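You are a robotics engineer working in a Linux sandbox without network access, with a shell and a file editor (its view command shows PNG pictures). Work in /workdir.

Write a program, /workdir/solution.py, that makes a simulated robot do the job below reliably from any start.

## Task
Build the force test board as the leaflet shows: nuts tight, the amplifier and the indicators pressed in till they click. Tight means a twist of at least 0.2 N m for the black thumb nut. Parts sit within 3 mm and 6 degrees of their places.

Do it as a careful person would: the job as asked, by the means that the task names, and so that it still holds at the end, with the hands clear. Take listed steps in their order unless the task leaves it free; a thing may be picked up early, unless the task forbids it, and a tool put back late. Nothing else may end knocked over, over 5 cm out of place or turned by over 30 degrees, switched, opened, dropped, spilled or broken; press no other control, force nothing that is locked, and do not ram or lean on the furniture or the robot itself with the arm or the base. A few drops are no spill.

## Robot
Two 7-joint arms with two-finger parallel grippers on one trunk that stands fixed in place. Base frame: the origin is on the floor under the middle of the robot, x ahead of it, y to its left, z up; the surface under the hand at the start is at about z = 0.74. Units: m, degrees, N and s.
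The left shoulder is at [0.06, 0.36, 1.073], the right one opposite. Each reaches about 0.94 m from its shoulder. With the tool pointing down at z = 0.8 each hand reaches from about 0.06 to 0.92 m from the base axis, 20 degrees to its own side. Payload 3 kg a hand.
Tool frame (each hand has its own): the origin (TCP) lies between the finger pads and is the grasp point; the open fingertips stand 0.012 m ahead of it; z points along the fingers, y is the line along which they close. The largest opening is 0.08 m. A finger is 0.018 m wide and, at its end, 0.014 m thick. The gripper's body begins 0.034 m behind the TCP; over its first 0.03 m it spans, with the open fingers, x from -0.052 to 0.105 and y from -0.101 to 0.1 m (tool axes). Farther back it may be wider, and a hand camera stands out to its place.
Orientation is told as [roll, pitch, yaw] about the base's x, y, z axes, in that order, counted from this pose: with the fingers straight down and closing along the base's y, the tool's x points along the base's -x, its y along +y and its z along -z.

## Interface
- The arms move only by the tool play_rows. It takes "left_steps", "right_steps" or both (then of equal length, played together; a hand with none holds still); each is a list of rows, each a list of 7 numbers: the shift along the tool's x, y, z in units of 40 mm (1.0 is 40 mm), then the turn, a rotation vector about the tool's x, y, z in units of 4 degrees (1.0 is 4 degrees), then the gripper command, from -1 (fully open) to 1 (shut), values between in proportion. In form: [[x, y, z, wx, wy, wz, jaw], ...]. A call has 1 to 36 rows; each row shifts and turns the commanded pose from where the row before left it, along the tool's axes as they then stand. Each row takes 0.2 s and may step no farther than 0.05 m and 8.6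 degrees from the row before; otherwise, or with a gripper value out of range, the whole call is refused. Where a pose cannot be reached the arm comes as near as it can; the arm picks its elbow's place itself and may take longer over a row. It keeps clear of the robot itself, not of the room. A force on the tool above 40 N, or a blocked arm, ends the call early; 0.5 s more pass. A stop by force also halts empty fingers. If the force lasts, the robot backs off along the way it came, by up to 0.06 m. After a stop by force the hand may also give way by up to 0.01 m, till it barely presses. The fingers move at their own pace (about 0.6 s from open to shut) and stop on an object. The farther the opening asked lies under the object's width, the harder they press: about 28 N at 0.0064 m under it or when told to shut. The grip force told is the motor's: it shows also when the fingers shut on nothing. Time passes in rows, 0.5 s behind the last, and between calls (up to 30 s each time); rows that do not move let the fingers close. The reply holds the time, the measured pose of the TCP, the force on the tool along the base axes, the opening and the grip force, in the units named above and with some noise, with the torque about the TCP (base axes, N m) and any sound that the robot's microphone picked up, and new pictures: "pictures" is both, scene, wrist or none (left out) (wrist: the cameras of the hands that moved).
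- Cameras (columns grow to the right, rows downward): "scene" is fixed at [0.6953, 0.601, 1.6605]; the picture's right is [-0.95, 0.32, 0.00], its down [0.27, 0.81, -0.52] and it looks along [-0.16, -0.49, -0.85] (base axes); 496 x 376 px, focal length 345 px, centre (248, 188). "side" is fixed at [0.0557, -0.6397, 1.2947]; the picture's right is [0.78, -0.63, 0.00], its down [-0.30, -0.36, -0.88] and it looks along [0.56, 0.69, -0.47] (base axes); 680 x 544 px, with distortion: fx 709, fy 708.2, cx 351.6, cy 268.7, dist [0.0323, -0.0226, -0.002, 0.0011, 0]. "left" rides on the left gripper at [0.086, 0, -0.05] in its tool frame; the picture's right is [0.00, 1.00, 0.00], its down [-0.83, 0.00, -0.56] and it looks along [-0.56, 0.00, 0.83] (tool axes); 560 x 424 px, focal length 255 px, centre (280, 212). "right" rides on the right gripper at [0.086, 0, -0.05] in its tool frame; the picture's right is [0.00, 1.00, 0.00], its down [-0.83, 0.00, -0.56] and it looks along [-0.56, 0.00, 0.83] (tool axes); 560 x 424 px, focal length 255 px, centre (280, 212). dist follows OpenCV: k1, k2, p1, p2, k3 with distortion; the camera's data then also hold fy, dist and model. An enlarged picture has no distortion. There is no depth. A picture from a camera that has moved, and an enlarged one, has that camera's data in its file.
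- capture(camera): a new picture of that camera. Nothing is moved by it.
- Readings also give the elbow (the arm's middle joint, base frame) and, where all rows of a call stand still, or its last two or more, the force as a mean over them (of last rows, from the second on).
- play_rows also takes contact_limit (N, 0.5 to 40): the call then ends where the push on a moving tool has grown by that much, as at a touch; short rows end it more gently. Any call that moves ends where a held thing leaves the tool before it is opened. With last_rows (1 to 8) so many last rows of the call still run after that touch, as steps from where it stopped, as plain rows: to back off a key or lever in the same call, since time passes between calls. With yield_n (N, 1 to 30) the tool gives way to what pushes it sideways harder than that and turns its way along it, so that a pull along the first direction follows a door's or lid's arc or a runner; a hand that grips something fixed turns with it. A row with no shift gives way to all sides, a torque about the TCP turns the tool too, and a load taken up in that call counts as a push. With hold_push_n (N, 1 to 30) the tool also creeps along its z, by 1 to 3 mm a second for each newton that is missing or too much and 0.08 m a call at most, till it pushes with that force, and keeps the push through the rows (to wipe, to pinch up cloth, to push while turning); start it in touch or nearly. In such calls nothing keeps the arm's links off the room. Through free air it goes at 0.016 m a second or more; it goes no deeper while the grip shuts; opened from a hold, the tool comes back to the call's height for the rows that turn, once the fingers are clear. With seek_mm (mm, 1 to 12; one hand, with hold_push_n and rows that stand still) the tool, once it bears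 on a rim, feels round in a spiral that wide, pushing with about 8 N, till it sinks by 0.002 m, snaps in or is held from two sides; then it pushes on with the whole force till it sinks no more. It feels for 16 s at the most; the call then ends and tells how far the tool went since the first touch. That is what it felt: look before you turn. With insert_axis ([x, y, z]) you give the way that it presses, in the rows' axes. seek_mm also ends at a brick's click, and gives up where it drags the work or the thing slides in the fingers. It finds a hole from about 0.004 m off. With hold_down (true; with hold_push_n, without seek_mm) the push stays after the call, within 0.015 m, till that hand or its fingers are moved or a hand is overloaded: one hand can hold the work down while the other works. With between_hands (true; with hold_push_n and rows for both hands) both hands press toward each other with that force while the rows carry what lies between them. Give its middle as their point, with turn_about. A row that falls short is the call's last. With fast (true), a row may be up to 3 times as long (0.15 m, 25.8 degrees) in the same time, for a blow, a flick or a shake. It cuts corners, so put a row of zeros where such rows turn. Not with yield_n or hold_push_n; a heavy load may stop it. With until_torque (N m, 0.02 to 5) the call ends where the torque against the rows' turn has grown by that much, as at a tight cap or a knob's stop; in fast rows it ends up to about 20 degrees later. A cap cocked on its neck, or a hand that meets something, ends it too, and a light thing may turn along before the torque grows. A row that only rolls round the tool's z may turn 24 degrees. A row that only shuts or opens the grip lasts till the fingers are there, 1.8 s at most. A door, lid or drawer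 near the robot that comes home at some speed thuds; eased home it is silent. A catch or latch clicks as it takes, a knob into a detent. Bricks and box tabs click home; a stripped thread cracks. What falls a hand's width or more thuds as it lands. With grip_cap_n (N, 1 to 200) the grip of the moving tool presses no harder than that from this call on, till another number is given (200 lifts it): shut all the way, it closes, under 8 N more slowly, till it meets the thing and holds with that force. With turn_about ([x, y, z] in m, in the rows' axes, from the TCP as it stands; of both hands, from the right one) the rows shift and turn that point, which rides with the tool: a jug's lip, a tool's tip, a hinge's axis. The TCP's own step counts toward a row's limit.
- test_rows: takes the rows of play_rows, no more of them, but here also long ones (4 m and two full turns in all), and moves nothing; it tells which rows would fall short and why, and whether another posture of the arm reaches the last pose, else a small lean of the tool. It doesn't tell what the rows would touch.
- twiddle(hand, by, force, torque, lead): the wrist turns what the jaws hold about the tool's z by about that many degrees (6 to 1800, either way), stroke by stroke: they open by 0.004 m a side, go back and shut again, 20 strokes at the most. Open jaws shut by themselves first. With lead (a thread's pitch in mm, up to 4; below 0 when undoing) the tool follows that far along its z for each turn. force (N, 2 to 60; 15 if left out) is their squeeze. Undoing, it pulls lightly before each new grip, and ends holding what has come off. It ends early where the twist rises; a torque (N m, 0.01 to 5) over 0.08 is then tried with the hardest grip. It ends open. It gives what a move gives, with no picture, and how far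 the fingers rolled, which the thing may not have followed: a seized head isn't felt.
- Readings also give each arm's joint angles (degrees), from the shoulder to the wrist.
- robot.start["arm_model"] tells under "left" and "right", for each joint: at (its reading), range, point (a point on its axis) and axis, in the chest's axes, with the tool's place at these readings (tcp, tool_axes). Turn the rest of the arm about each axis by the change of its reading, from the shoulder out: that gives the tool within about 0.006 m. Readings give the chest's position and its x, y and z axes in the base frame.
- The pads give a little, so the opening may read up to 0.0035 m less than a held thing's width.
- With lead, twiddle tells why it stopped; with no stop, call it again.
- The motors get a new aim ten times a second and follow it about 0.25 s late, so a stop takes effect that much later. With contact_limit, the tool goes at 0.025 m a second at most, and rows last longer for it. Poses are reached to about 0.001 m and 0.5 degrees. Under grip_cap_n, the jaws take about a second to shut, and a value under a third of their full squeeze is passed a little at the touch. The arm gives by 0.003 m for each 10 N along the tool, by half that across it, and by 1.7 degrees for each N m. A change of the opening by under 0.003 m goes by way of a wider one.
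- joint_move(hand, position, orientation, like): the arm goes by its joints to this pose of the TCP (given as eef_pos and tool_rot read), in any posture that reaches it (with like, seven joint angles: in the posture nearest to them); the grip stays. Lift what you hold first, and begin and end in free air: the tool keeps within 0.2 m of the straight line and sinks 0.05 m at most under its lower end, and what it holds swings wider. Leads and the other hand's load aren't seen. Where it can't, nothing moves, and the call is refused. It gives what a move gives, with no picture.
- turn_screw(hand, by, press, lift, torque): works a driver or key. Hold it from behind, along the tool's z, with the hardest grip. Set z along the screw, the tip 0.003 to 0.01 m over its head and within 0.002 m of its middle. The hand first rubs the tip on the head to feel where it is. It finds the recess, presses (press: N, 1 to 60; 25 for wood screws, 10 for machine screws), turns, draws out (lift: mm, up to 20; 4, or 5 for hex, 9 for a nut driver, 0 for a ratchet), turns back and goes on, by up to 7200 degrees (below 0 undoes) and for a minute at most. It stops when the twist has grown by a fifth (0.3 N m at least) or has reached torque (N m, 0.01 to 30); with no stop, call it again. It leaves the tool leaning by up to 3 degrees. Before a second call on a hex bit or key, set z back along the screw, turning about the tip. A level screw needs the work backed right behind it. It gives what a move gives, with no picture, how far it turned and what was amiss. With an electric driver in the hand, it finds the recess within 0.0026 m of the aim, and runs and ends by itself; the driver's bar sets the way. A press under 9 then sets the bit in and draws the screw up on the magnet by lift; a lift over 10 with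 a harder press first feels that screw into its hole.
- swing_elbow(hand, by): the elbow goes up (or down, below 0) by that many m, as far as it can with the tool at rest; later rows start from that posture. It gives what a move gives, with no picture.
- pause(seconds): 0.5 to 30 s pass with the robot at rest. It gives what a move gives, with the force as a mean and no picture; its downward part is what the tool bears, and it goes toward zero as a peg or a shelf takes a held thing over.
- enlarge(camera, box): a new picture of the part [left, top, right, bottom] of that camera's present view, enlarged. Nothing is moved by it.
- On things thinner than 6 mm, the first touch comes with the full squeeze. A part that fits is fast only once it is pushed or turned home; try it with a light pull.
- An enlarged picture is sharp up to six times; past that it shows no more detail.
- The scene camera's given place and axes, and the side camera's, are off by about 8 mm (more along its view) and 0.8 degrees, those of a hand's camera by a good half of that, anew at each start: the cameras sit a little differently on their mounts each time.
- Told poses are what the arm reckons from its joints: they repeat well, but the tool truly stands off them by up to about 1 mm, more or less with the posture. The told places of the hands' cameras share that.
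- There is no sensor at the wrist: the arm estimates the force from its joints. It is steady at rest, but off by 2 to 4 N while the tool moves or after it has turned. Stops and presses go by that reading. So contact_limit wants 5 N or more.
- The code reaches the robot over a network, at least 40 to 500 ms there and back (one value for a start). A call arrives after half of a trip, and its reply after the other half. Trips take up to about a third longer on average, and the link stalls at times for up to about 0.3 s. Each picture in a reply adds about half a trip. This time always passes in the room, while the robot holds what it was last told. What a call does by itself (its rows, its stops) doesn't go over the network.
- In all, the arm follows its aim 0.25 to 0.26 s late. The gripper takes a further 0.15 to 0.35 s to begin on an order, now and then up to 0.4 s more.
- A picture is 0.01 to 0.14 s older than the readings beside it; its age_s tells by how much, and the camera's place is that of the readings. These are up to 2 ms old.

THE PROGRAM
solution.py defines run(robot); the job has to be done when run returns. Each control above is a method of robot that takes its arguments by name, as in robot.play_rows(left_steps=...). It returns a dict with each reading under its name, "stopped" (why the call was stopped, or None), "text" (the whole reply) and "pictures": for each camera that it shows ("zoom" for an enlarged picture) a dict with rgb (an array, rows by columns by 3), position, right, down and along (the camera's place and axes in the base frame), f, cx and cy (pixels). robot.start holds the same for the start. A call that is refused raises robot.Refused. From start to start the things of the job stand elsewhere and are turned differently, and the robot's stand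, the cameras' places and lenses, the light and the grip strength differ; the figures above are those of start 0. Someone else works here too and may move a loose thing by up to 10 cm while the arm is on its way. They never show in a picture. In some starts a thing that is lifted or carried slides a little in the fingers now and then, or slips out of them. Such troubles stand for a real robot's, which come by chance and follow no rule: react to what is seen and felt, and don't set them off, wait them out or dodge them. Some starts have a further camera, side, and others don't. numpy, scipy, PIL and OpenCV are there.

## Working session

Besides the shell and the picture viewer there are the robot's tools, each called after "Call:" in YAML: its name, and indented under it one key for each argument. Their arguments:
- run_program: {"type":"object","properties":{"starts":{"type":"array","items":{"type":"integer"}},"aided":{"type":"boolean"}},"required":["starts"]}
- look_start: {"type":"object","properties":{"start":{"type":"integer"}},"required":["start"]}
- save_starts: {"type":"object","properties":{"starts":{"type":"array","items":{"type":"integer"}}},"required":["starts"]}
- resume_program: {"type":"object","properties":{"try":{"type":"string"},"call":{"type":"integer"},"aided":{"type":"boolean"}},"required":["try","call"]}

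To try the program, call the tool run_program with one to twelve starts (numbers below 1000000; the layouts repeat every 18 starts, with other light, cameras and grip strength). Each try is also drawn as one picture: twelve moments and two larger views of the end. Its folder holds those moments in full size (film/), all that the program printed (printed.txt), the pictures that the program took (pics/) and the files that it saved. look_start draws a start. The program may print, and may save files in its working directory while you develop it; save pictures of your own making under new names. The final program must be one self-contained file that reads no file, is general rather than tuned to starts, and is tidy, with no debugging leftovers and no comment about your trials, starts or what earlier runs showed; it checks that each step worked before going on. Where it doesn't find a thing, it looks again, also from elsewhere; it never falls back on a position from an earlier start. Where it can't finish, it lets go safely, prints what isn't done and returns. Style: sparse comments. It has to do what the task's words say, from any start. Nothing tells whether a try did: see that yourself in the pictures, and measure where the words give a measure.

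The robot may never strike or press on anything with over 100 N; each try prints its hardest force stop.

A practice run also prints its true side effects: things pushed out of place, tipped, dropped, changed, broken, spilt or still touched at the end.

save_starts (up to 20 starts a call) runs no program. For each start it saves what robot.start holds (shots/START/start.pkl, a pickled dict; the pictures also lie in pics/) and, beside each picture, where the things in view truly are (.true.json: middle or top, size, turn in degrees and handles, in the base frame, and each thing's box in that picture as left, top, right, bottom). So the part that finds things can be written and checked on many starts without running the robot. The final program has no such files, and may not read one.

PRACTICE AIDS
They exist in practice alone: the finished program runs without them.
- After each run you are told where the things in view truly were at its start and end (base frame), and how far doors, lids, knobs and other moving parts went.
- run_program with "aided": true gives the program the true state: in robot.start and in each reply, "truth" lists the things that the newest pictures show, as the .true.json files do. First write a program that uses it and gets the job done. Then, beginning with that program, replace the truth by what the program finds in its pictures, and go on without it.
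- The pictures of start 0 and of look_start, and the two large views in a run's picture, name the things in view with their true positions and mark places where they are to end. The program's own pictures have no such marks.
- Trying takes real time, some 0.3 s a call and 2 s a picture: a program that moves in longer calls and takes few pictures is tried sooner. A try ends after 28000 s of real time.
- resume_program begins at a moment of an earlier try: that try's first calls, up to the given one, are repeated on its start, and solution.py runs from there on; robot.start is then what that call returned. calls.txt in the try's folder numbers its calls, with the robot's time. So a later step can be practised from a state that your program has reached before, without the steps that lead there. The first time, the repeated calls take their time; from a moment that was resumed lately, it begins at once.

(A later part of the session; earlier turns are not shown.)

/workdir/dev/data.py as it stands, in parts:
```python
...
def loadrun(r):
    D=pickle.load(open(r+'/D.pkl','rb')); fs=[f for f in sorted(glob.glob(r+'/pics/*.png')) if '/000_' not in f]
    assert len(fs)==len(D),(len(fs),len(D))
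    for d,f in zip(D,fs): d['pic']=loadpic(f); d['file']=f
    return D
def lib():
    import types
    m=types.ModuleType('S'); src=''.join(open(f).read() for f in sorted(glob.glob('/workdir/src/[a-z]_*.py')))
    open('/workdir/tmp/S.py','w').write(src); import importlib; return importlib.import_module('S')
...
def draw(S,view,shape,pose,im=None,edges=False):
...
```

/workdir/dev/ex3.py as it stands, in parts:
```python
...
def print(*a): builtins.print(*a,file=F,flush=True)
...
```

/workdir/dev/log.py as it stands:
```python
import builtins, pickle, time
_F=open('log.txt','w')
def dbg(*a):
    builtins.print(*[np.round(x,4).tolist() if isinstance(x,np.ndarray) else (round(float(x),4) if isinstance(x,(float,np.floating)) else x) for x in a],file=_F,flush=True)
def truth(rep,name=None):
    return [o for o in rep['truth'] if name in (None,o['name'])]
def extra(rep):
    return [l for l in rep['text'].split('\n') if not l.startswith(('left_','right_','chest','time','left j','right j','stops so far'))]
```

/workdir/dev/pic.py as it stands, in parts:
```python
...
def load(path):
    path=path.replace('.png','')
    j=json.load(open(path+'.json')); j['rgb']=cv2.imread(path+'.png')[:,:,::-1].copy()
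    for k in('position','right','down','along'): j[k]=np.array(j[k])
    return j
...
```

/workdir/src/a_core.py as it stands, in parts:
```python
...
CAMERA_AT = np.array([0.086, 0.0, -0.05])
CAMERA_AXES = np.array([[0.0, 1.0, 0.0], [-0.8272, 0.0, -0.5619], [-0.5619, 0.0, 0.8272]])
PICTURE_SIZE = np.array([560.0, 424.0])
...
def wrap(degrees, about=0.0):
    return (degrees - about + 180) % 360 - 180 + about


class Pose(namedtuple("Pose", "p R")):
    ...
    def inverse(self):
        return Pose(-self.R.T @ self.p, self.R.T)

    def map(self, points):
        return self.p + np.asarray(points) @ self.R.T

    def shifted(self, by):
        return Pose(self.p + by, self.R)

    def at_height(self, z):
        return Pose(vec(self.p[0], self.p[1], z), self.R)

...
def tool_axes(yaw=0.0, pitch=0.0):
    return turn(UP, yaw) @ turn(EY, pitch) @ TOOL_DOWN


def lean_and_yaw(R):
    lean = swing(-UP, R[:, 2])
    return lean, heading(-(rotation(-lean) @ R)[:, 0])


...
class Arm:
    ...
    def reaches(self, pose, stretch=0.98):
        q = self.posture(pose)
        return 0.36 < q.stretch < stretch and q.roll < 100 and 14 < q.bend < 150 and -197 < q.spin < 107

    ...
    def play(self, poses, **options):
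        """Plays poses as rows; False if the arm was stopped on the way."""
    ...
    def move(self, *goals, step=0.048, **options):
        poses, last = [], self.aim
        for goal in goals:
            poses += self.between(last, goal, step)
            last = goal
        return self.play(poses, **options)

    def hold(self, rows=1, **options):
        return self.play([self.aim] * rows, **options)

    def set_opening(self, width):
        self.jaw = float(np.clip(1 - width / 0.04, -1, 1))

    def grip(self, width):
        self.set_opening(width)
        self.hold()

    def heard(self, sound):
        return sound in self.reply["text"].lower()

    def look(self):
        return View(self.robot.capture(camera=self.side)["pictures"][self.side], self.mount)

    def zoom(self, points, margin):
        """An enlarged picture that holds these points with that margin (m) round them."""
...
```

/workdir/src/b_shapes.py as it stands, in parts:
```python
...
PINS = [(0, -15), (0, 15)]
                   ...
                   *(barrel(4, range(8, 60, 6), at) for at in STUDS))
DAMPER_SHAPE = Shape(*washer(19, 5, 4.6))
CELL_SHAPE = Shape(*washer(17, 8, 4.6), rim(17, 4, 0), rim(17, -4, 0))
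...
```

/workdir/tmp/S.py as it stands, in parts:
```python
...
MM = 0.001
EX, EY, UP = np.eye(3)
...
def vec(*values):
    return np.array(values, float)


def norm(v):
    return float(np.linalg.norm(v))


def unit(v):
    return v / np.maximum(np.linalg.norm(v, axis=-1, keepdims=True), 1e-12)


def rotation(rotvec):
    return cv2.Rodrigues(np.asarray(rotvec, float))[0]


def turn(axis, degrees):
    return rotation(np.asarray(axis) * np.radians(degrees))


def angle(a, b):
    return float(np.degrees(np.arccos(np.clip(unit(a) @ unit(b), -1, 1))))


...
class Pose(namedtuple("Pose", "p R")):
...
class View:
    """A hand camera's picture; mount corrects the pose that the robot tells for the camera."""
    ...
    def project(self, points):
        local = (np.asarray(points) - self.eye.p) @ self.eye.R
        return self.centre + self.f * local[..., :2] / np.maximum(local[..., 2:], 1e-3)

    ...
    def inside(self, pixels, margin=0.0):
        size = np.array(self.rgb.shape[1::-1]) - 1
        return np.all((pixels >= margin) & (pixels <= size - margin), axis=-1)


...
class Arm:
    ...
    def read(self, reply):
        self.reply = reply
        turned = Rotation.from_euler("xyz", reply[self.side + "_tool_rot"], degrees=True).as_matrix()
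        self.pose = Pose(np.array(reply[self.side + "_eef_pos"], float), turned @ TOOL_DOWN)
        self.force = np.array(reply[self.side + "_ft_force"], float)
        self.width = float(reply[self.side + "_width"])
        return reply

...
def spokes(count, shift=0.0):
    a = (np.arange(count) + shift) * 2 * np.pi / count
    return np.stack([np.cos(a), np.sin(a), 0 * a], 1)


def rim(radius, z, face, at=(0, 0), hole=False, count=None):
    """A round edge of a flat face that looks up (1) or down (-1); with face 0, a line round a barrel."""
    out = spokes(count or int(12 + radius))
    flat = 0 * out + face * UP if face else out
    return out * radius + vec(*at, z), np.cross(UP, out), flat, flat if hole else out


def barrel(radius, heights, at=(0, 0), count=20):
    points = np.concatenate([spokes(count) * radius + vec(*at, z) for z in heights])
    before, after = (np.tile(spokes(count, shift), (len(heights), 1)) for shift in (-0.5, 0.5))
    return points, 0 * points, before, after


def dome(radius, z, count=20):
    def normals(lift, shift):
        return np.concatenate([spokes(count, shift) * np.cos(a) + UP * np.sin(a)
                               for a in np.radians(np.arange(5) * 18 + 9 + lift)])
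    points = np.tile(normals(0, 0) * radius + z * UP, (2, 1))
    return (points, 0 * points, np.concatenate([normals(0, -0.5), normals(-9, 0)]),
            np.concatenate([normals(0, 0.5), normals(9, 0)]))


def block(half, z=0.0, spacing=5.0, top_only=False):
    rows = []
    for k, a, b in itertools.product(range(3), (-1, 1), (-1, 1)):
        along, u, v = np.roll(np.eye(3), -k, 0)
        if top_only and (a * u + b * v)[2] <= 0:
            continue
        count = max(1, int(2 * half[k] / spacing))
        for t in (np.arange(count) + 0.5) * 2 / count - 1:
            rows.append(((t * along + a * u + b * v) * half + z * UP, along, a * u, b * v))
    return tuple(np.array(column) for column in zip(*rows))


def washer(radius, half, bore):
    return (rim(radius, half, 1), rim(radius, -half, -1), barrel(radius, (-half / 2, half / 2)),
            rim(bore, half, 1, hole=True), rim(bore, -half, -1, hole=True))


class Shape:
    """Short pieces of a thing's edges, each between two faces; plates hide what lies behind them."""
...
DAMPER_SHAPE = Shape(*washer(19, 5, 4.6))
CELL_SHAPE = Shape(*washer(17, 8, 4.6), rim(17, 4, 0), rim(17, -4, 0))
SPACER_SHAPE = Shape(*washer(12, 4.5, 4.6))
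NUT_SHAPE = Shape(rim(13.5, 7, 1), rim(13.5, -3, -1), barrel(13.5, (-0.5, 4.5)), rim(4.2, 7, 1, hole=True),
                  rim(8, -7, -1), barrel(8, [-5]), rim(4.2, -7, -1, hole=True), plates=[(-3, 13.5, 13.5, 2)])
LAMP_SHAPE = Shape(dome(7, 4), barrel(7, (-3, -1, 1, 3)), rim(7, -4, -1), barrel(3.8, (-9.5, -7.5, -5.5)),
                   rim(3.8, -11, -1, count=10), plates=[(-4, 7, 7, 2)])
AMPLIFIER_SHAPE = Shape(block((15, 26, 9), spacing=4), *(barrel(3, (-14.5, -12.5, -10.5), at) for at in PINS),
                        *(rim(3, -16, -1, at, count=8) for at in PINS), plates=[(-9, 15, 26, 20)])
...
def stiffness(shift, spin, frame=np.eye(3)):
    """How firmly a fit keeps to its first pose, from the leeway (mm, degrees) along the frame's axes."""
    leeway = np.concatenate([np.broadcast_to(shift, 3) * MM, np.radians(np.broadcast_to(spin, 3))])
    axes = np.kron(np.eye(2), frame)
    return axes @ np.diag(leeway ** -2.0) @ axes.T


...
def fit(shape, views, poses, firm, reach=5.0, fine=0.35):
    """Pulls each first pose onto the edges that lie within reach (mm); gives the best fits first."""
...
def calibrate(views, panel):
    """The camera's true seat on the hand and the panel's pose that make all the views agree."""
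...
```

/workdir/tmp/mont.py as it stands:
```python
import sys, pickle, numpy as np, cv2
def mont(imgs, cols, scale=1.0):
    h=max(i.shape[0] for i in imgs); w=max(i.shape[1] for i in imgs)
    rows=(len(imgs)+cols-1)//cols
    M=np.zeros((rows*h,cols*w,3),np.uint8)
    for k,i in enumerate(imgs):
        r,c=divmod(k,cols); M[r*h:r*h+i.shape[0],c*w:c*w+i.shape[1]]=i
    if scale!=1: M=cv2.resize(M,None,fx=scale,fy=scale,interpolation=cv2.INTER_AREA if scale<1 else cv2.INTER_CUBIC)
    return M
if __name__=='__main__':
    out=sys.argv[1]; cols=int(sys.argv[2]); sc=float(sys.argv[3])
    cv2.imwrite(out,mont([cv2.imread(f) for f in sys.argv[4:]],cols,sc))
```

```bash
cd /workdir && cat > dev/t_part.py <<'EOF'
import sys,time; sys.path.insert(0,'/workdir/dev')
from data import *
S=lib(); np.set_printoptions(precision=1,suppress=True,linewidth=200)
from S import *
M=pickle.load(open('/workdir/tmp/mounts.pkl','rb')); rng=np.random.default_rng(0)
SH={'damper':DAMPER_SHAPE,'cell':CELL_SHAPE,'spacer':SPACER_SHAPE,'nut':NUT_SHAPE,'indicator':LAMP_SHAPE,'amplifier':AMPLIFIER_SHAPE}
def axes(top):
    out=[]
    for t in range(0,top+1,30):
        n=max(1,round(10*np.sin(np.radians(t))))
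        out+=[rotation(w*np.radians(t)) for w in spokes(n)]
    return out
ims=[]
only=sys.argv[1:] 
for s in range(18,24):
    D=loadrun(f'/workdir/runs/007_start{s}'); P=[d for d in D if d['tag']=='part']
    for a,b in zip(P[::2],P[1::2]):
        o=a['o']; k=o['name'].split()[-1]; c=np.array(o['centre'])
        if only and k not in only: continue
        V=[View(d['pic'],M[s,d['side']]) for d in(a,b)]
        if not all(v.inside(v.project(c),40) for v in V): continue
        t=time.time(); seed=c+rng.normal(size=3)*3*MM
        Rs=axes(90 if k in('damper','cell','spacer') else 180)
        if k=='amplifier': poses=[Pose(seed,R@turn(UP,y)) for R in Rs for y in range(0,180,30)]
        else: poses=[Pose(seed+w*6*MM,R) for R in Rs for w in(*spokes(5),0*UP)]
        F=fit(SH[k],V,poses,stiffness(30,90)); f=F[0]
        other=[g for g in F if angle(g.pose.axis,f.pose.axis)>15 and (k not in('damper','cell','spacer') or angle(g.pose.axis,f.pose.axis)<165)]
        ax=f.pose.axis; tilt=angle(ax,UP)
        if k in('damper','cell','spacer'): tilt=min(tilt,180-tilt)
        cc=f.pose.p-(3.5*MM*ax if k=='amplifier' else 0)
        bad=abs(tilt-o['tilt'])>5 or norm(cc-c)>0.004
        print(s,a['n'],k,'tilt %d/%.1f'%(o['tilt'],tilt),(cc-c)*1e3,'score %.2f'%f.score,'2nd %.2f'%(other[0].score if other else 0),'%.1fs'%(time.time()-t),'BAD' if bad else '')
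        if bad or only: ims+=[draw(S,v,SH[k],f.pose,edges=True)[40:-40,90:-90] for v in V]
if ims: cv2.imwrite('/workdir/tmp/m.png',mont(ims[:20],5,1))
EOF
python dev/t_part.py
```

```text
18 8 cell tilt 0/0.5 [ 1.2  0.5 -0.5] score 0.72 2nd 0.47 0.2s 
18 10 spacer tilt 0/3.7 [1.2 0.7 0.5] score 0.67 2nd 0.51 0.1s 
18 12 damper tilt 17/17.4 [1.6 0.9 0. ] score 0.75 2nd 0.46 0.1s 
18 22 amplifier tilt 28/11.6 [-2.6 -0.4 -3.7] score 0.54 2nd 0.49 0.2s BAD
18 24 nut tilt 0/2.3 [ 1.7 -0.3 -1. ] score 0.67 2nd 0.39 0.2s 
18 26 indicator tilt 0/1.6 [1.8 0.2 0.3] score 0.86 2nd 0.68 0.2s 
18 28 indicator tilt 90/88.7 [ 3.7 -0.8 -3.4] score 0.59 2nd 0.54 0.2s BAD
18 30 damper tilt 16/15.6 [ 1.6 -1.  -0.8] score 0.77 2nd 0.00 0.1s 
18 32 indicator tilt 0/1.7 [1.8 0.  0.1] score 0.77 2nd 0.61 0.2s 
19 8 spacer tilt 0/2.5 [ 0.3 -1.1  0.1] score 0.71 2nd 0.36 0.1s 
19 10 spacer tilt 0/1.8 [ 0.5 -0.   0.5] score 0.70 2nd 0.47 0.1s 
19 12 cell tilt 19/19.6 [ 0.1 -0.6 -0.1] score 0.71 2nd 0.33 0.1s 
19 14 damper tilt 0/1.4 [ 0.2 -0.2  0.2] score 0.76 2nd 0.42 0.1s 
19 16 indicator tilt 90/101.0 [ 0.4 -0.4  1.3] score 0.49 2nd 0.47 0.1s BAD
19 18 damper tilt 24/23.7 [ 0.3 -0.   0.5] score 0.71 2nd 0.47 0.1s 
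19 30 nut tilt 0/4.4 [-1.7 -0.4 -0.9] score 0.64 2nd 0.47 0.2s 
19 32 indicator tilt 0/1.3 [-1.5 -0.3 -0.3] score 0.89 2nd 0.65 0.1s 
20 8 damper tilt 0/0.2 [-0.1  0.5 -1.2] score 0.87 2nd 0.57 0.1s 
20 10 spacer tilt 0/0.5 [-0.5  0.9 -0.5] score 0.90 2nd 0.42 0.1s 
20 12 damper tilt 0/0.7 [-0.3  0.9 -1.5] score 0.87 2nd 0.50 0.2s 
20 14 cell tilt 0/0.4 [-0.4  0.8 -1.3] score 0.88 2nd 0.40 0.2s 
20 26 amplifier tilt 37/39.0 [-1.3 -0.2 -3.6] score 0.47 2nd 0.42 0.2s 
20 28 indicator tilt 90/21.8 [ 1.  -0.7  1. ] score 0.53 2nd 0.51 0.2s BAD
20 30 indicator tilt 0/2.1 [-1.3 -0.5  0.1] score 0.79 2nd 0.64 0.2s 
20 32 nut tilt 19/19.6 [-2.1 -0.4 -0.3] score 0.68 2nd 0.49 0.2s 
21 8 spacer tilt 33/41.1 [ 0.5 -0.3 -0.2] score 0.59 2nd 0.52 0.1s BAD
21 10 damper tilt 0/0.1 [-0.1  1.1 -0.1] score 0.84 2nd 0.45 0.1s 
21 12 spacer tilt 0/0.0 [0.2 1.1 0.2] score 0.88 2nd 0.49 0.1s 
21 14 damper tilt 19/21.9 [0.3 1.1 0.1] score 0.79 2nd 0.00 0.1s 
21 16 cell tilt 0/0.9 [-0.1  1.3 -0.2] score 0.88 2nd 0.51 0.2s 
21 24 nut tilt 0/2.8 [ 2.5  0.8 -1.8] score 0.68 2nd 0.49 0.2s 
21 26 indicator tilt 0/2.0 [1.9 1.2 0.7] score 0.73 2nd 0.60 0.2s 
21 28 amplifier tilt 0/5.4 [ 3.4 -0.7 -4.9] score 0.57 2nd 0.47 0.2s BAD
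21 30 indicator tilt 0/0.9 [2.2 1.2 0. ] score 0.80 2nd 0.64 0.2s 
22 8 spacer tilt 0/1.8 [ 0.4  0.5 -1.7] score 0.86 2nd 0.46 0.1s 
22 10 cell tilt 32/31.5 [-0.8  0.9 -0.9] score 0.68 2nd 0.44 0.1s 
22 12 spacer tilt 0/0.6 [-0.4  0.9 -1.2] score 0.77 2nd 0.43 0.1s 
22 14 damper tilt 0/0.2 [ 0.1  1.  -1.6] score 0.75 2nd 0.45 0.1s 
22 16 cell tilt 0/0.2 [-0.3  1.  -1.4] score 0.84 2nd 0.47 0.2s 
22 18 damper tilt 0/0.4 [-0.3  1.2 -1.3] score 0.73 2nd 0.48 0.1s 
22 20 indicator tilt 90/66.3 [ 0.5  2.2 -3.5] score 0.68 2nd 0.49 0.1s BAD
22 32 nut tilt 0/1.8 [ 2.  -0.7  0.1] score 0.64 2nd 0.41 0.2s 
22 34 nut tilt 0/0.6 [ 2.6 -0.5 -0.3] score 0.77 2nd 0.36 0.2s 
23 8 spacer tilt 0/1.5 [-0.2  0.2  0.1] score 0.82 2nd 0.45 0.1s 
23 10 cell tilt 34/34.8 [-0.3 -0.9  0.1] score 0.81 2nd 0.46 0.2s 
23 12 cell tilt 34/33.6 [-0.1  0.1 -0.1] score 0.86 2nd 0.42 0.2s 
23 14 damper tilt 0/0.2 [ 0.  -0.5 -0.2] score 0.89 2nd 0.49 0.1s 
23 16 damper tilt 0/0.6 [-0.1  0.2 -0.3] score 0.86 2nd 0.46 0.1s 
23 18 nut tilt 0/28.4 [ 1.6  4.2 -3.5] score 0.48 2nd 0.47 0.2s BAD
23 28 nut tilt 180/147.9 [ 2.5  0.7 -1.6] score 0.43 2nd 0.42 0.2s BAD
23 30 indicator tilt 0/4.4 [ 0.3  4.3 -2.3] score 0.55 2nd 0.54 0.2s BAD
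23 32 amplifier tilt 0/3.1 [ 0.4  0.7 -5. ] score 0.65 2nd 0.50 0.2s BAD
```

```bash
cd /workdir && cat > tmp/t.py <<'EOF'
import sys; sys.path.insert(0,'/workdir/dev')
from data import *
ims=[]
for s,n in ((18,28),(19,16),(20,28),(22,20),(22,30),(18,22),(21,28),(23,28)):
    D=loadrun(f'/workdir/runs/007_start{s}')
    for k in (n,n+1):
        im=D[k]['pic']['rgb'][:,:,::-1]; im=np.uint8(255*(im/255.)**0.7)
        if 'ampl' in D[k]['o']['name']: ims.append(cv2.resize(im,(448,339)))
        else: ims.append(cv2.resize(im[80:-80,106:-106],(448,339),interpolation=cv2.INTER_CUBIC))
cv2.imwrite('/workdir/tmp/m.png',mont(ims,4,1))
EOF
python tmp/t.py; ls runs/005_start3/pics runs/003_start11/pics | grep png | tr '\n' ' '
```

```text
000_left.png 000_right.png 000_scene.png 000_side.png 001_right.png 002_left.png 003_zoom.png 004_left.png 006_zoom.png 007_zoom.png 008_zoom.png 009_zoom.png 010_left.png 011_zoom.png 012_zoom.png 013_right.png 015_left.png 016_right.png 017_zoom.png 018_zoom.png 020_zoom.png 000_left.png 000_right.png 000_scene.png 000_side.png 003_zoom.png 004_zoom.png 007_zoom.png 008_zoom.png 017_zoom.png 020_zoom.png 033_zoom.png 035_zoom.png 048_zoom.png 051_zoom.png 
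```

View /workdir/tmp/m.png

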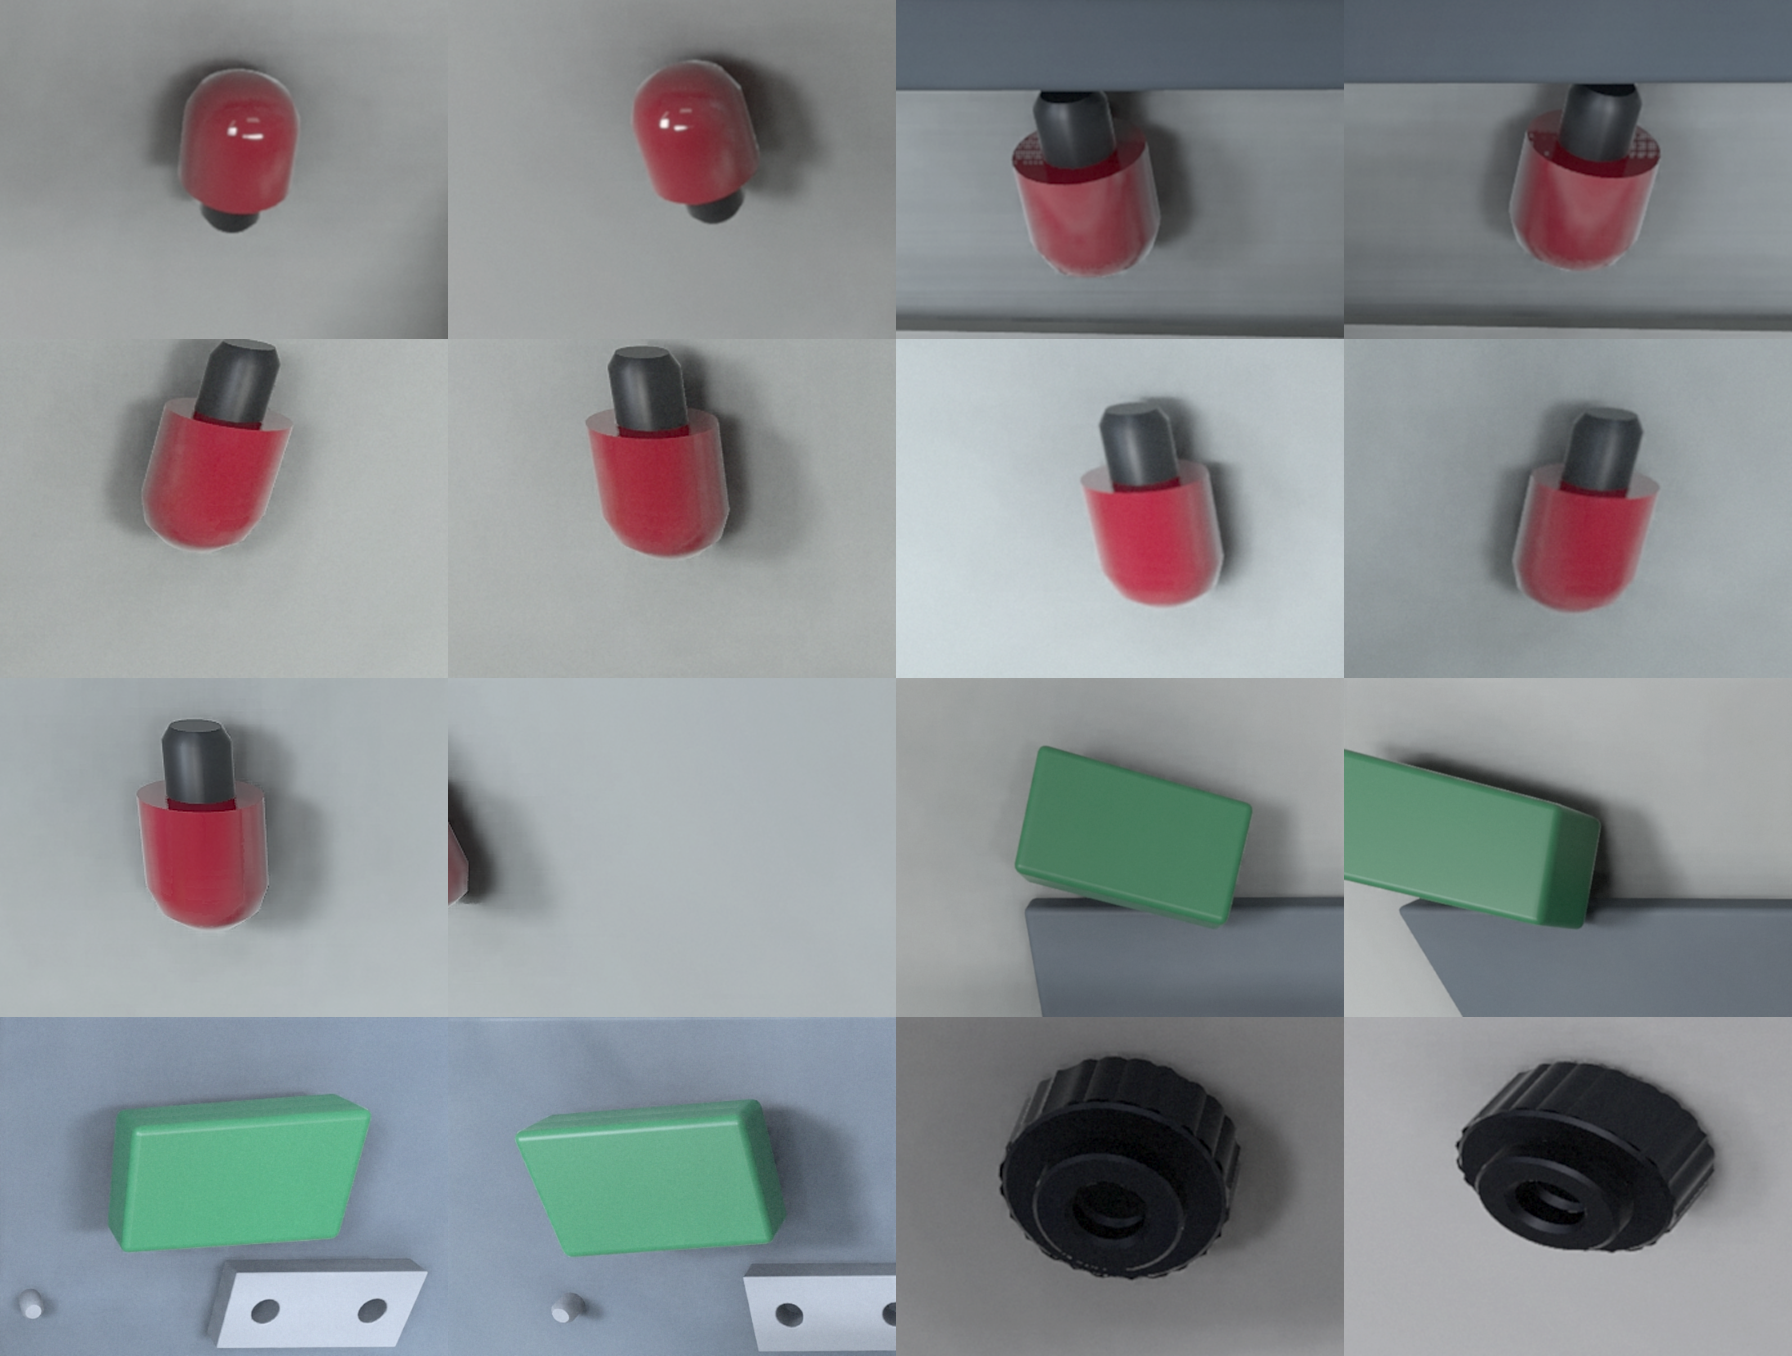

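```bash
cd /workdir && python - <<'EOF'
s=open('/workdir/src/b_shapes.py').read()
a=s.index("def dome("); b=s.index("def block(")
s=s[:a]+'''def dome(radius, z, height, count=20):
    def ball(lift, shift):
        return np.concatenate([spokes(count, shift) * np.cos(a) + UP * np.sin(a)
                               for a in np.radians(np.arange(5) * 18 + 9 + lift)])
    size = vec(radius, radius, height)
    points = np.tile(ball(0, 0) * size + z * UP, (2, 1))
    return (points, 0 * points, unit(np.concatenate([ball(0, -0.5), ball(-9, 0)]) / size),
            unit(np.concatenate([ball(0, 0.5), ball(9, 0)]) / size))


'''+s[b:]
s=s.replace("dome(7, 4)","dome(7, 6, 5)")
open('/workdir/src/b_shapes.py','w').write(s)
EOF
cat > dev/t_dim.py <<'EOF'
import sys,time; sys.path.insert(0,'/workdir/dev')
from data import *
S=lib(); np.set_printoptions(precision=2,suppress=True,linewidth=200)
from S import *
M=pickle.load(open('/workdir/tmp/mounts.pkl','rb'))
def axes(top):
    out=[]
    for t in range(0,top+1,30):
        n=max(1,round(10*np.sin(np.radians(t))))
        out+=[rotation(w*np.radians(t)) for w in spokes(n)]
    return out
mk={'amplifier':(lambda x,y,z:Shape(block((x,y,z),12.5-z,spacing=4)),[15,26,9]),
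 'indicator':(lambda r,zb,zs,h,rs,re:Shape(dome(r,zs,h),barrel(r,np.linspace(zb+1,zs-1,4)),rim(r,zb,-1),barrel(rs,np.linspace(-9,zb-1,3)),rim(re,-11,-1,count=10),plates=[(zb,r,r,2)]),[7,-3,7,4,3.8,2.8]),
 'nut':(lambda r,zt,zb,b,rc:Shape(rim(r,zt,1),rim(r,zb,-1),barrel(r,(-0.5,4.5)),rim(b,zt,1,hole=True),rim(rc,-7,-1),barrel(rc,[-5]),rim(b,-7,-1,hole=True),plates=[(zb,r,r,2)]),[13.5,7,-3,4.6,8]),
 'damper':(lambda r,h,b:Shape(*washer(r,h,b)),[19,5,4.6]),'spacer':(lambda r,h,b:Shape(*washer(r,h,b)),[12,4.5,4.6]),
 'cell':(lambda r,h,b,z:Shape(*washer(r,h,b),rim(r,z,0),rim(r,-z,0)),[17,8,4.6,4])}
for k,(make,x) in mk.items():
    x=np.array(x,float); data=[]
    for s in range(18,24):
        D=loadrun(f'/workdir/runs/007_start{s}'); P=[d for d in D if d['tag']=='part']
        for a,b in zip(P[::2],P[1::2]):
            o=a['o']; c=np.array(o['centre'])
            if o['name'].split()[-1]!=k: continue
            V=[View(d['pic'],M[s,d['side']]) for d in(a,b)]
            if not all(v.inside(v.project(c),40) for v in V): continue
            t=o['tilt']; Rs=[rotation(w*np.radians(t)) for w in spokes(12 if 0<t<180 else 1)]
            if k=='amplifier': Rs=[R@turn(UP,o['yaw']+90) for R in Rs]
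            F=fit(make(*x),V,[Pose(c,R) for R in Rs],stiffness(2,5),reach=3)
            F=[f for f in F if abs(angle(f.pose.axis,UP)-t)<8]
            if F: data.append((V,F[0].pose,c))
    data=data[:9]
    def score(x,show=False):
        sh=make(*x); F=[fit(sh,V,[p],stiffness(3,5),reach=1.2,fine=0.3)[0] for V,p,c in data]
        if show: print('   ',np.array([f.score for f in F]),'dz',np.array([f.pose.p[2]-d[2][2] for f,d in zip(F,data)])*1e3)
        return np.mean([f.score for f in F])
    best=score(x)
    for st in(1,1,0.5,0.25,0.12):
        for i in range(len(x)):
            for sg in(1,-1):
                y=x.copy(); y[i]+=sg*st; v=score(y)
                if v>best: best,x=v,y; break
    print(k,len(data),x,best); score(x,True)
EOF
python dev/t_dim.py
```

```text
amplifier 4 [14.   25.5  10.75] 0.696437755387828
    [0.74 0.79 0.65 0.6 ] dz [-0.44 -1.63 -0.78 -1.47]
indicator 9 [ 6.87 -3.37  6.25  6.37  3.55  2.05] 0.7862666667585572
    [0.9  0.83 0.8  0.64 0.91 0.42 0.86 0.77 0.95] dz [-1.09 -0.79 -0.98 -0.35 -1.51 -1.92 -1.33 -1.23 -1.38]
nut 8 [13.88  6.37 -2.5   4.35  8.87] 0.7470724232568483
    [0.77 0.85 0.79 0.82 0.73 0.78 0.76 0.47] dz [-0.81 -1.74 -0.27 -0.9   0.62  0.18  0.33 -0.75]
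damper 9 [19.    4.37  4.48] 0.8371529850120987
    [0.79 0.85 0.76 0.7  0.9  0.92 0.92 0.86 0.83] dz [ 0.59 -0.17  0.52  0.78 -0.68 -0.87  0.51  0.55 -0.95]
spacer 9 [12.    3.87  4.6 ] 0.8432849685868518
    [0.68 0.73 0.68 0.95 0.88 0.95 0.95 0.85 0.93] dz [ 0.98  0.59  1.06  0.06  0.82  0.89 -1.11 -0.59  0.85]
cell 8 [17.    7.5   4.48  3.88] 0.8264004031077823
    [0.72 0.74 0.89 0.86 0.8  0.88 0.84 0.88] dz [-0.08  0.34 -0.85  0.19 -1.18 -1.02  0.35  0.22]
```

```bash
cd /workdir && python tmp/mont.py tmp/m.png 4 0.85 runs/005_start3/pics/{006,007,008,009,011,012,017,018}_zoom.png runs/003_start11/pics/{017,020,033,035}_zoom.png
```

```text
[ WARN:0@0.010] global loadsave.cpp:275 findDecoder imread_('runs/005_start3/pics/006_zoom.png'): can't open/read file: check file path/integrity
[ WARN:0@0.040] global loadsave.cpp:275 findDecoder imread_('runs/005_start3/pics/009_zoom.png'): can't open/read file: check file path/integrity
[ WARN:0@0.041] global loadsave.cpp:275 findDecoder imread_('runs/005_start3/pics/011_zoom.png'): can't open/read file: check file path/integrity
[ WARN:0@0.041] global loadsave.cpp:275 findDecoder imread_('runs/005_start3/pics/012_zoom.png'): can't open/read file: check file path/integrity
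[ WARN:0@0.051] global loadsave.cpp:275 findDecoder imread_('runs/005_start3/pics/018_zoom.png'): can't open/read file: check file path/integrity
[ WARN:0@0.072] global loadsave.cpp:275 findDecoder imread_('runs/003_start11/pics/033_zoom.png'): can't open/read file: check file path/integrity
[ WARN:0@0.072] global loadsave.cpp:275 findDecoder imread_('runs/003_start11/pics/035_zoom.png'): can't open/read file: check file path/integrity
Traceback (most recent call last):
  File "/workdir/tmp/mont.py", line 12, in <module>
    cv2.imwrite(out,mont([cv2.imread(f) for f in sys.argv[4:]],cols,sc))
                    ~~~~^^^^^^^^^^^^^^^^^^^^^^^^^^^^^^^^^^^^^^^^^^^^^^^
  File "/workdir/tmp/mont.py", line 3, in mont
    h=max(i.shape[0] for i in imgs); w=max(i.shape[1] for i in imgs)
  File "/workdir/tmp/mont.py", line 3, in <genexpr>
    h=max(i.shape[0] for i in imgs); w=max(i.shape[1] for i in imgs)
          ^^^^^^^
AttributeError: 'NoneType' object has no attribute 'shape'
```

View /workdir/tmp/m.png

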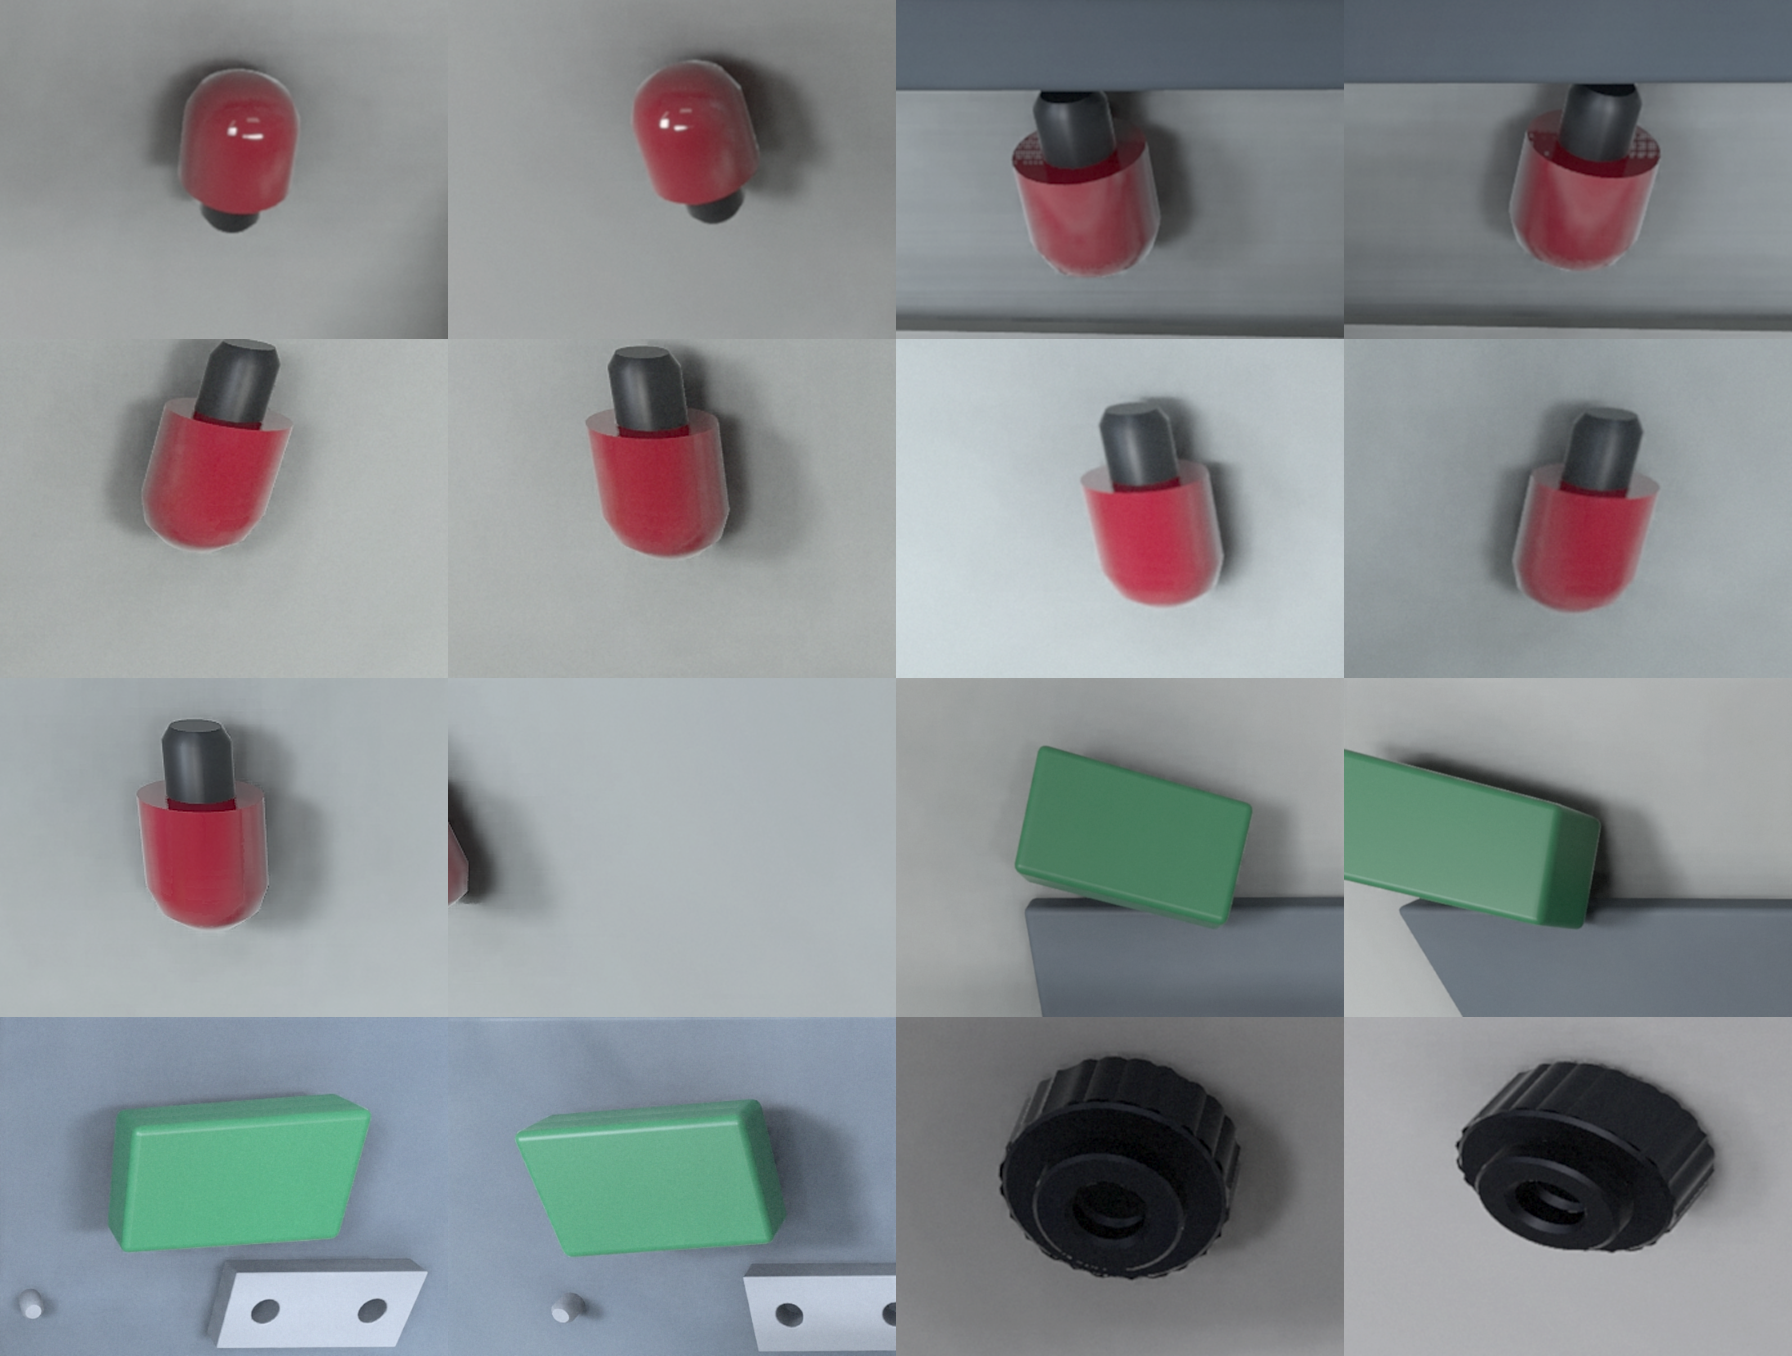

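```bash
cd /workdir && rm tmp/m.png; python - <<'EOF'
s=open('/workdir/src/a_core.py').read()
s=s.replace('''            last = goal
        return self.play(poses, **options)''','''            last = goal
        return self.play(poses + [last] * 2, **options)''')
open('/workdir/src/a_core.py','w').write(s)
s=open('/workdir/src/b_shapes.py').read()
a=s.index("DAMPER_SHAPE =")
s=s[:a]+'''DAMPER_SHAPE = Shape(*washer(19, 4.5, 4.5))
CELL_SHAPE = Shape(*washer(17, 7.5, 4.5), rim(17, 3.9, 0), rim(17, -3.9, 0))
SPACER_SHAPE = Shape(*washer(12, 4, 4.6))
NUT_SHAPE = Shape(rim(13.8, 6.4, 1), rim(13.8, -2.5, -1), barrel(13.8, (-0.5, 4.5)), rim(4.4, 6.6, 1, hole=True),
                  rim(8.8, -6.6, -1), barrel(8.8, [-5]), rim(4.4, -6.6, -1, hole=True), plates=[(-2.5, 13.8, 13.8, 2)])
LAMP_SHAPE = Shape(dome(6.9, 5.5, 5.5), barrel(6.9, (-2.5, -0.5, 1.5, 3.5, 5)), rim(6.9, -3.6, -1),
                   barrel(3.7, (-9, -7, -5)), rim(2.8, -11, -1, count=10), plates=[(-3.6, 6.9, 6.9, 2)])
AMPLIFIER_SHAPE = Shape(block((14.5, 25.5, 9), 3.2, spacing=4), *(barrel(3, (-11, -9, -7), at) for at in PINS),
                        *(rim(3, -12.5, -1, at, count=8) for at in PINS), plates=[(-5.8, 14.5, 25.5, 20)])
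'''
open('/workdir/src/b_shapes.py','w').write(s)
EOF
cat > dev/ex6.py <<'EOF'
def run(robot):
    T=robot.start; arms=[Arm(robot,'left'),Arm(robot,'right')]; D=[]
    B=np.array(truth(T,'force board base')[0]['centre']); B[2]=0
    def rec(tag,A,v,**k):
        D.append(dict(tag=tag,side=A.side,n=len(D),pose=tuple(A.pose),width=A.width,**k)); pickle.dump(D,open('D.pkl','wb'))
        dbg(tag,A.side,'t',A.reply['time'],A.reply['stopped'],A.pose.p,(A.pose.p-A.aim.p)*1e3); return v
    def st(tag,A): dbg(tag,'t',A.reply['time'],A.pose.p,'F',A.force,'w',A.width,extra(A.reply))
    park=lambda A:Pose(vec(0.36,A.sign*0.50,1.10),tool_axes(0))
    def framed(A,G,pts):
        l=(G@Pose(CAMERA_AT,CAMERA_AXES.T)).inverse().map(pts); px=PICTURE_SIZE/2+A.focal*l[:,:2]/l[:,2:]
        return (px>15).all() and (px<[545,282]).all()
    def spots(A,pts,dist,yaws,pitches):
        c=np.mean(pts,0)
        for yaw,pitch in itertools.product(yaws,pitches):
            R=tool_axes(yaw,pitch)
            for u,v in itertools.product((0,-.25,.25,-.5,.5),(-.15,-.4,.1)):
                ray=R@unit(vec(u,v,1)@CAMERA_AXES); G=Pose(c-dist*ray-R@CAMERA_AT,R)
                if G.p[2]>0.9 and G.p[0]<B[0]+.17 and G.p[1]>B[1]-.36 and framed(A,G,pts) and A.reaches(G,0.96): yield G,ray,u*u+(v+.15)**2
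    arms[1].move(park(arms[1]))
    for A in arms:
        for dy in (0.38,0.23,0.08):
            G=Pose(B+[0.0,A.sign*dy,1.04 if A.sign<0 and dy>.3 else 1.0],tool_axes(0,4))
            while not A.reaches(G,0.96): G=G.shifted(0.01*unit((A.shoulder-G.p)*[1,1,0]))
            A.move(G); rec('survey',A,A.look())
        pts=np.array([B+[x,y,0.77] for x in(0.097,0.153) for y in(-0.12,0.12)])
        C=list(spots(A,pts,0.27,range(-90,91,15),range(-25,46,10)))
        got=[min(C,key=lambda c:c[2]+np.sum((c[0].R-tool_axes(0,10))**2))]
        def far(a,b): return np.radians(angle(a.axis,b.axis))**2*3+np.sum((a.R-b.R)**2)/2*0.5
        while len(got)<5: got.append(max(C,key=lambda c:min(far(c[0],g[0]) for g in got)-c[2]))
        got.sort(key=lambda c:lean_and_yaw(c[0].R)[1]); V=[]
        for G,_,_ in got:
            A.move(G); V.append(rec('cal',A,A.zoom(pts,0.006))); dbg('   ',lean_and_yaw(G.R)[1],angle(G.axis,-UP))
        A.mount,P,res=calibrate(V,Pose(B+[.125,0,.766],np.eye(3))); dbg('CAL',A.mount,P.p-B,res)
        A.set_opening(0.02); A.move(Pose(B+[-0.1,A.sign*0.05,0.95],tool_axes(0))); rec('fingers',A,A.zoom(A.pose.p,0.03)); A.set_opening(0.08)
        pts=np.array([B+[x,y,z] for x,z in((-0.04,.76),(0.04,.76),(0,.823)) for y in(-0.125,0.125)])
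        C=list(spots(A,pts,0.27,range(-60,61,15),range(-5,26,10)))
        for w in(vec(-.3,.4,-1),vec(-.3,-.4,-1),vec(-.8,0,-1)):
            G=min(C,key=lambda c:angle(c[1],w)+.1*abs(lean_and_yaw(c[0].R)[1]))[0]; A.move(G); rec('base',A,A.zoom(pts,0.004))
        mine=[o for o in truth(T) if o['name'] not in('force board base','white lamp panel') and (o['centre'][1]>0.5*B[1]+0.0)==(A.sign>0)]
        mine.sort(key=lambda o:-A.sign*o['centre'][1])
        for k,o in enumerate(mine):
            if o['tilt']==0 and 'ampl' not in o['name'] and 'nut' not in o['name'] and k%4: continue
            p=np.array(o['centre']); r=0.036 if 'ampl' in o['name'] else 0.028
            C=list(spots(A,np.array([p+r*w for w in spokes(6)]),0.22,range(-90,91,30),(-15,0,15,30))); got=[]
            for j in range(3):
                got.append(min(C,key=lambda c:abs(angle(c[1],-UP)-35)*.7+.1*abs(lean_and_yaw(c[0].R)[1])+sum(max(0,50-angle(c[1],g[1])) for g in got)))
                A.move(got[-1][0]); rec('part',A,A.zoom(p,r),o=o)
        A.move(A.aim.at_height(1.05),park(A))
    o=truth(T,'green amplifier')[0]
    if o['tilt']==0 and o['centre'][1]>B[1]-.38:
        A=arms[1]; p=np.array(o['centre']); R=tool_axes(wrap(o['yaw']*2)/2); A.set_opening(0.05)
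        A.move(Pose(vec(p[0],p[1],1.0),R),Pose(p+[0,0,0.05],R)); rec('pre',A,A.zoom(p,0.036),o=o)
        A.move(Pose(p+[0,0,0.011],R),contact_limit=10); A.grip(0); st('grip',A); A.move(A.aim.at_height(0.9))
        L=arms[0]; A.move(Pose(B+[-0.1,-0.05,0.95],tool_axes(0))); rec('hand',A,A.zoom(A.pose.p,0.036))
        L.move(Pose(B+[-0.1,0.22,0.9],tool_axes(-90,-25))); rec('other',L,L.zoom(A.pose.p,0.036)); L.move(park(L))
        A.move(Pose(B+[0,0,0.9],tool_axes(90)),Pose(B+[0,0,0.805],tool_axes(90))); rec('hand',A,A.zoom(A.pose.p-[0,0,0.015],0.04))
        h=truth(A.robot.capture(camera='right'),'green amplifier')[0]; dbg(h); D.append(dict(tag='x')); d=(np.array(h['centre'])-B)*[1,1,0]
        A.move(A.aim.shifted(-d)); A.move(A.aim.at_height(0.775),contact_limit=6); st('amp down',A)
        if A.pose.p[2]>0.791: A.hold(2,hold_push_n=8,seek_mm=3); st('seek',A)
        for f in (5,10,15,20,28):
            if A.heard('heard'): break
            A.hold(5,hold_push_n=f); st('amp push %d'%f,A)
        A.grip(0.045); A.move(A.aim.at_height(0.9)); rec('done',A,A.zoom(B+[0,0,0.78],0.04)); A.move(park(A))
EOF
cat src/[a-z]_*.py dev/log.py dev/ex6.py > solution.py
```

```text
(no output)
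```

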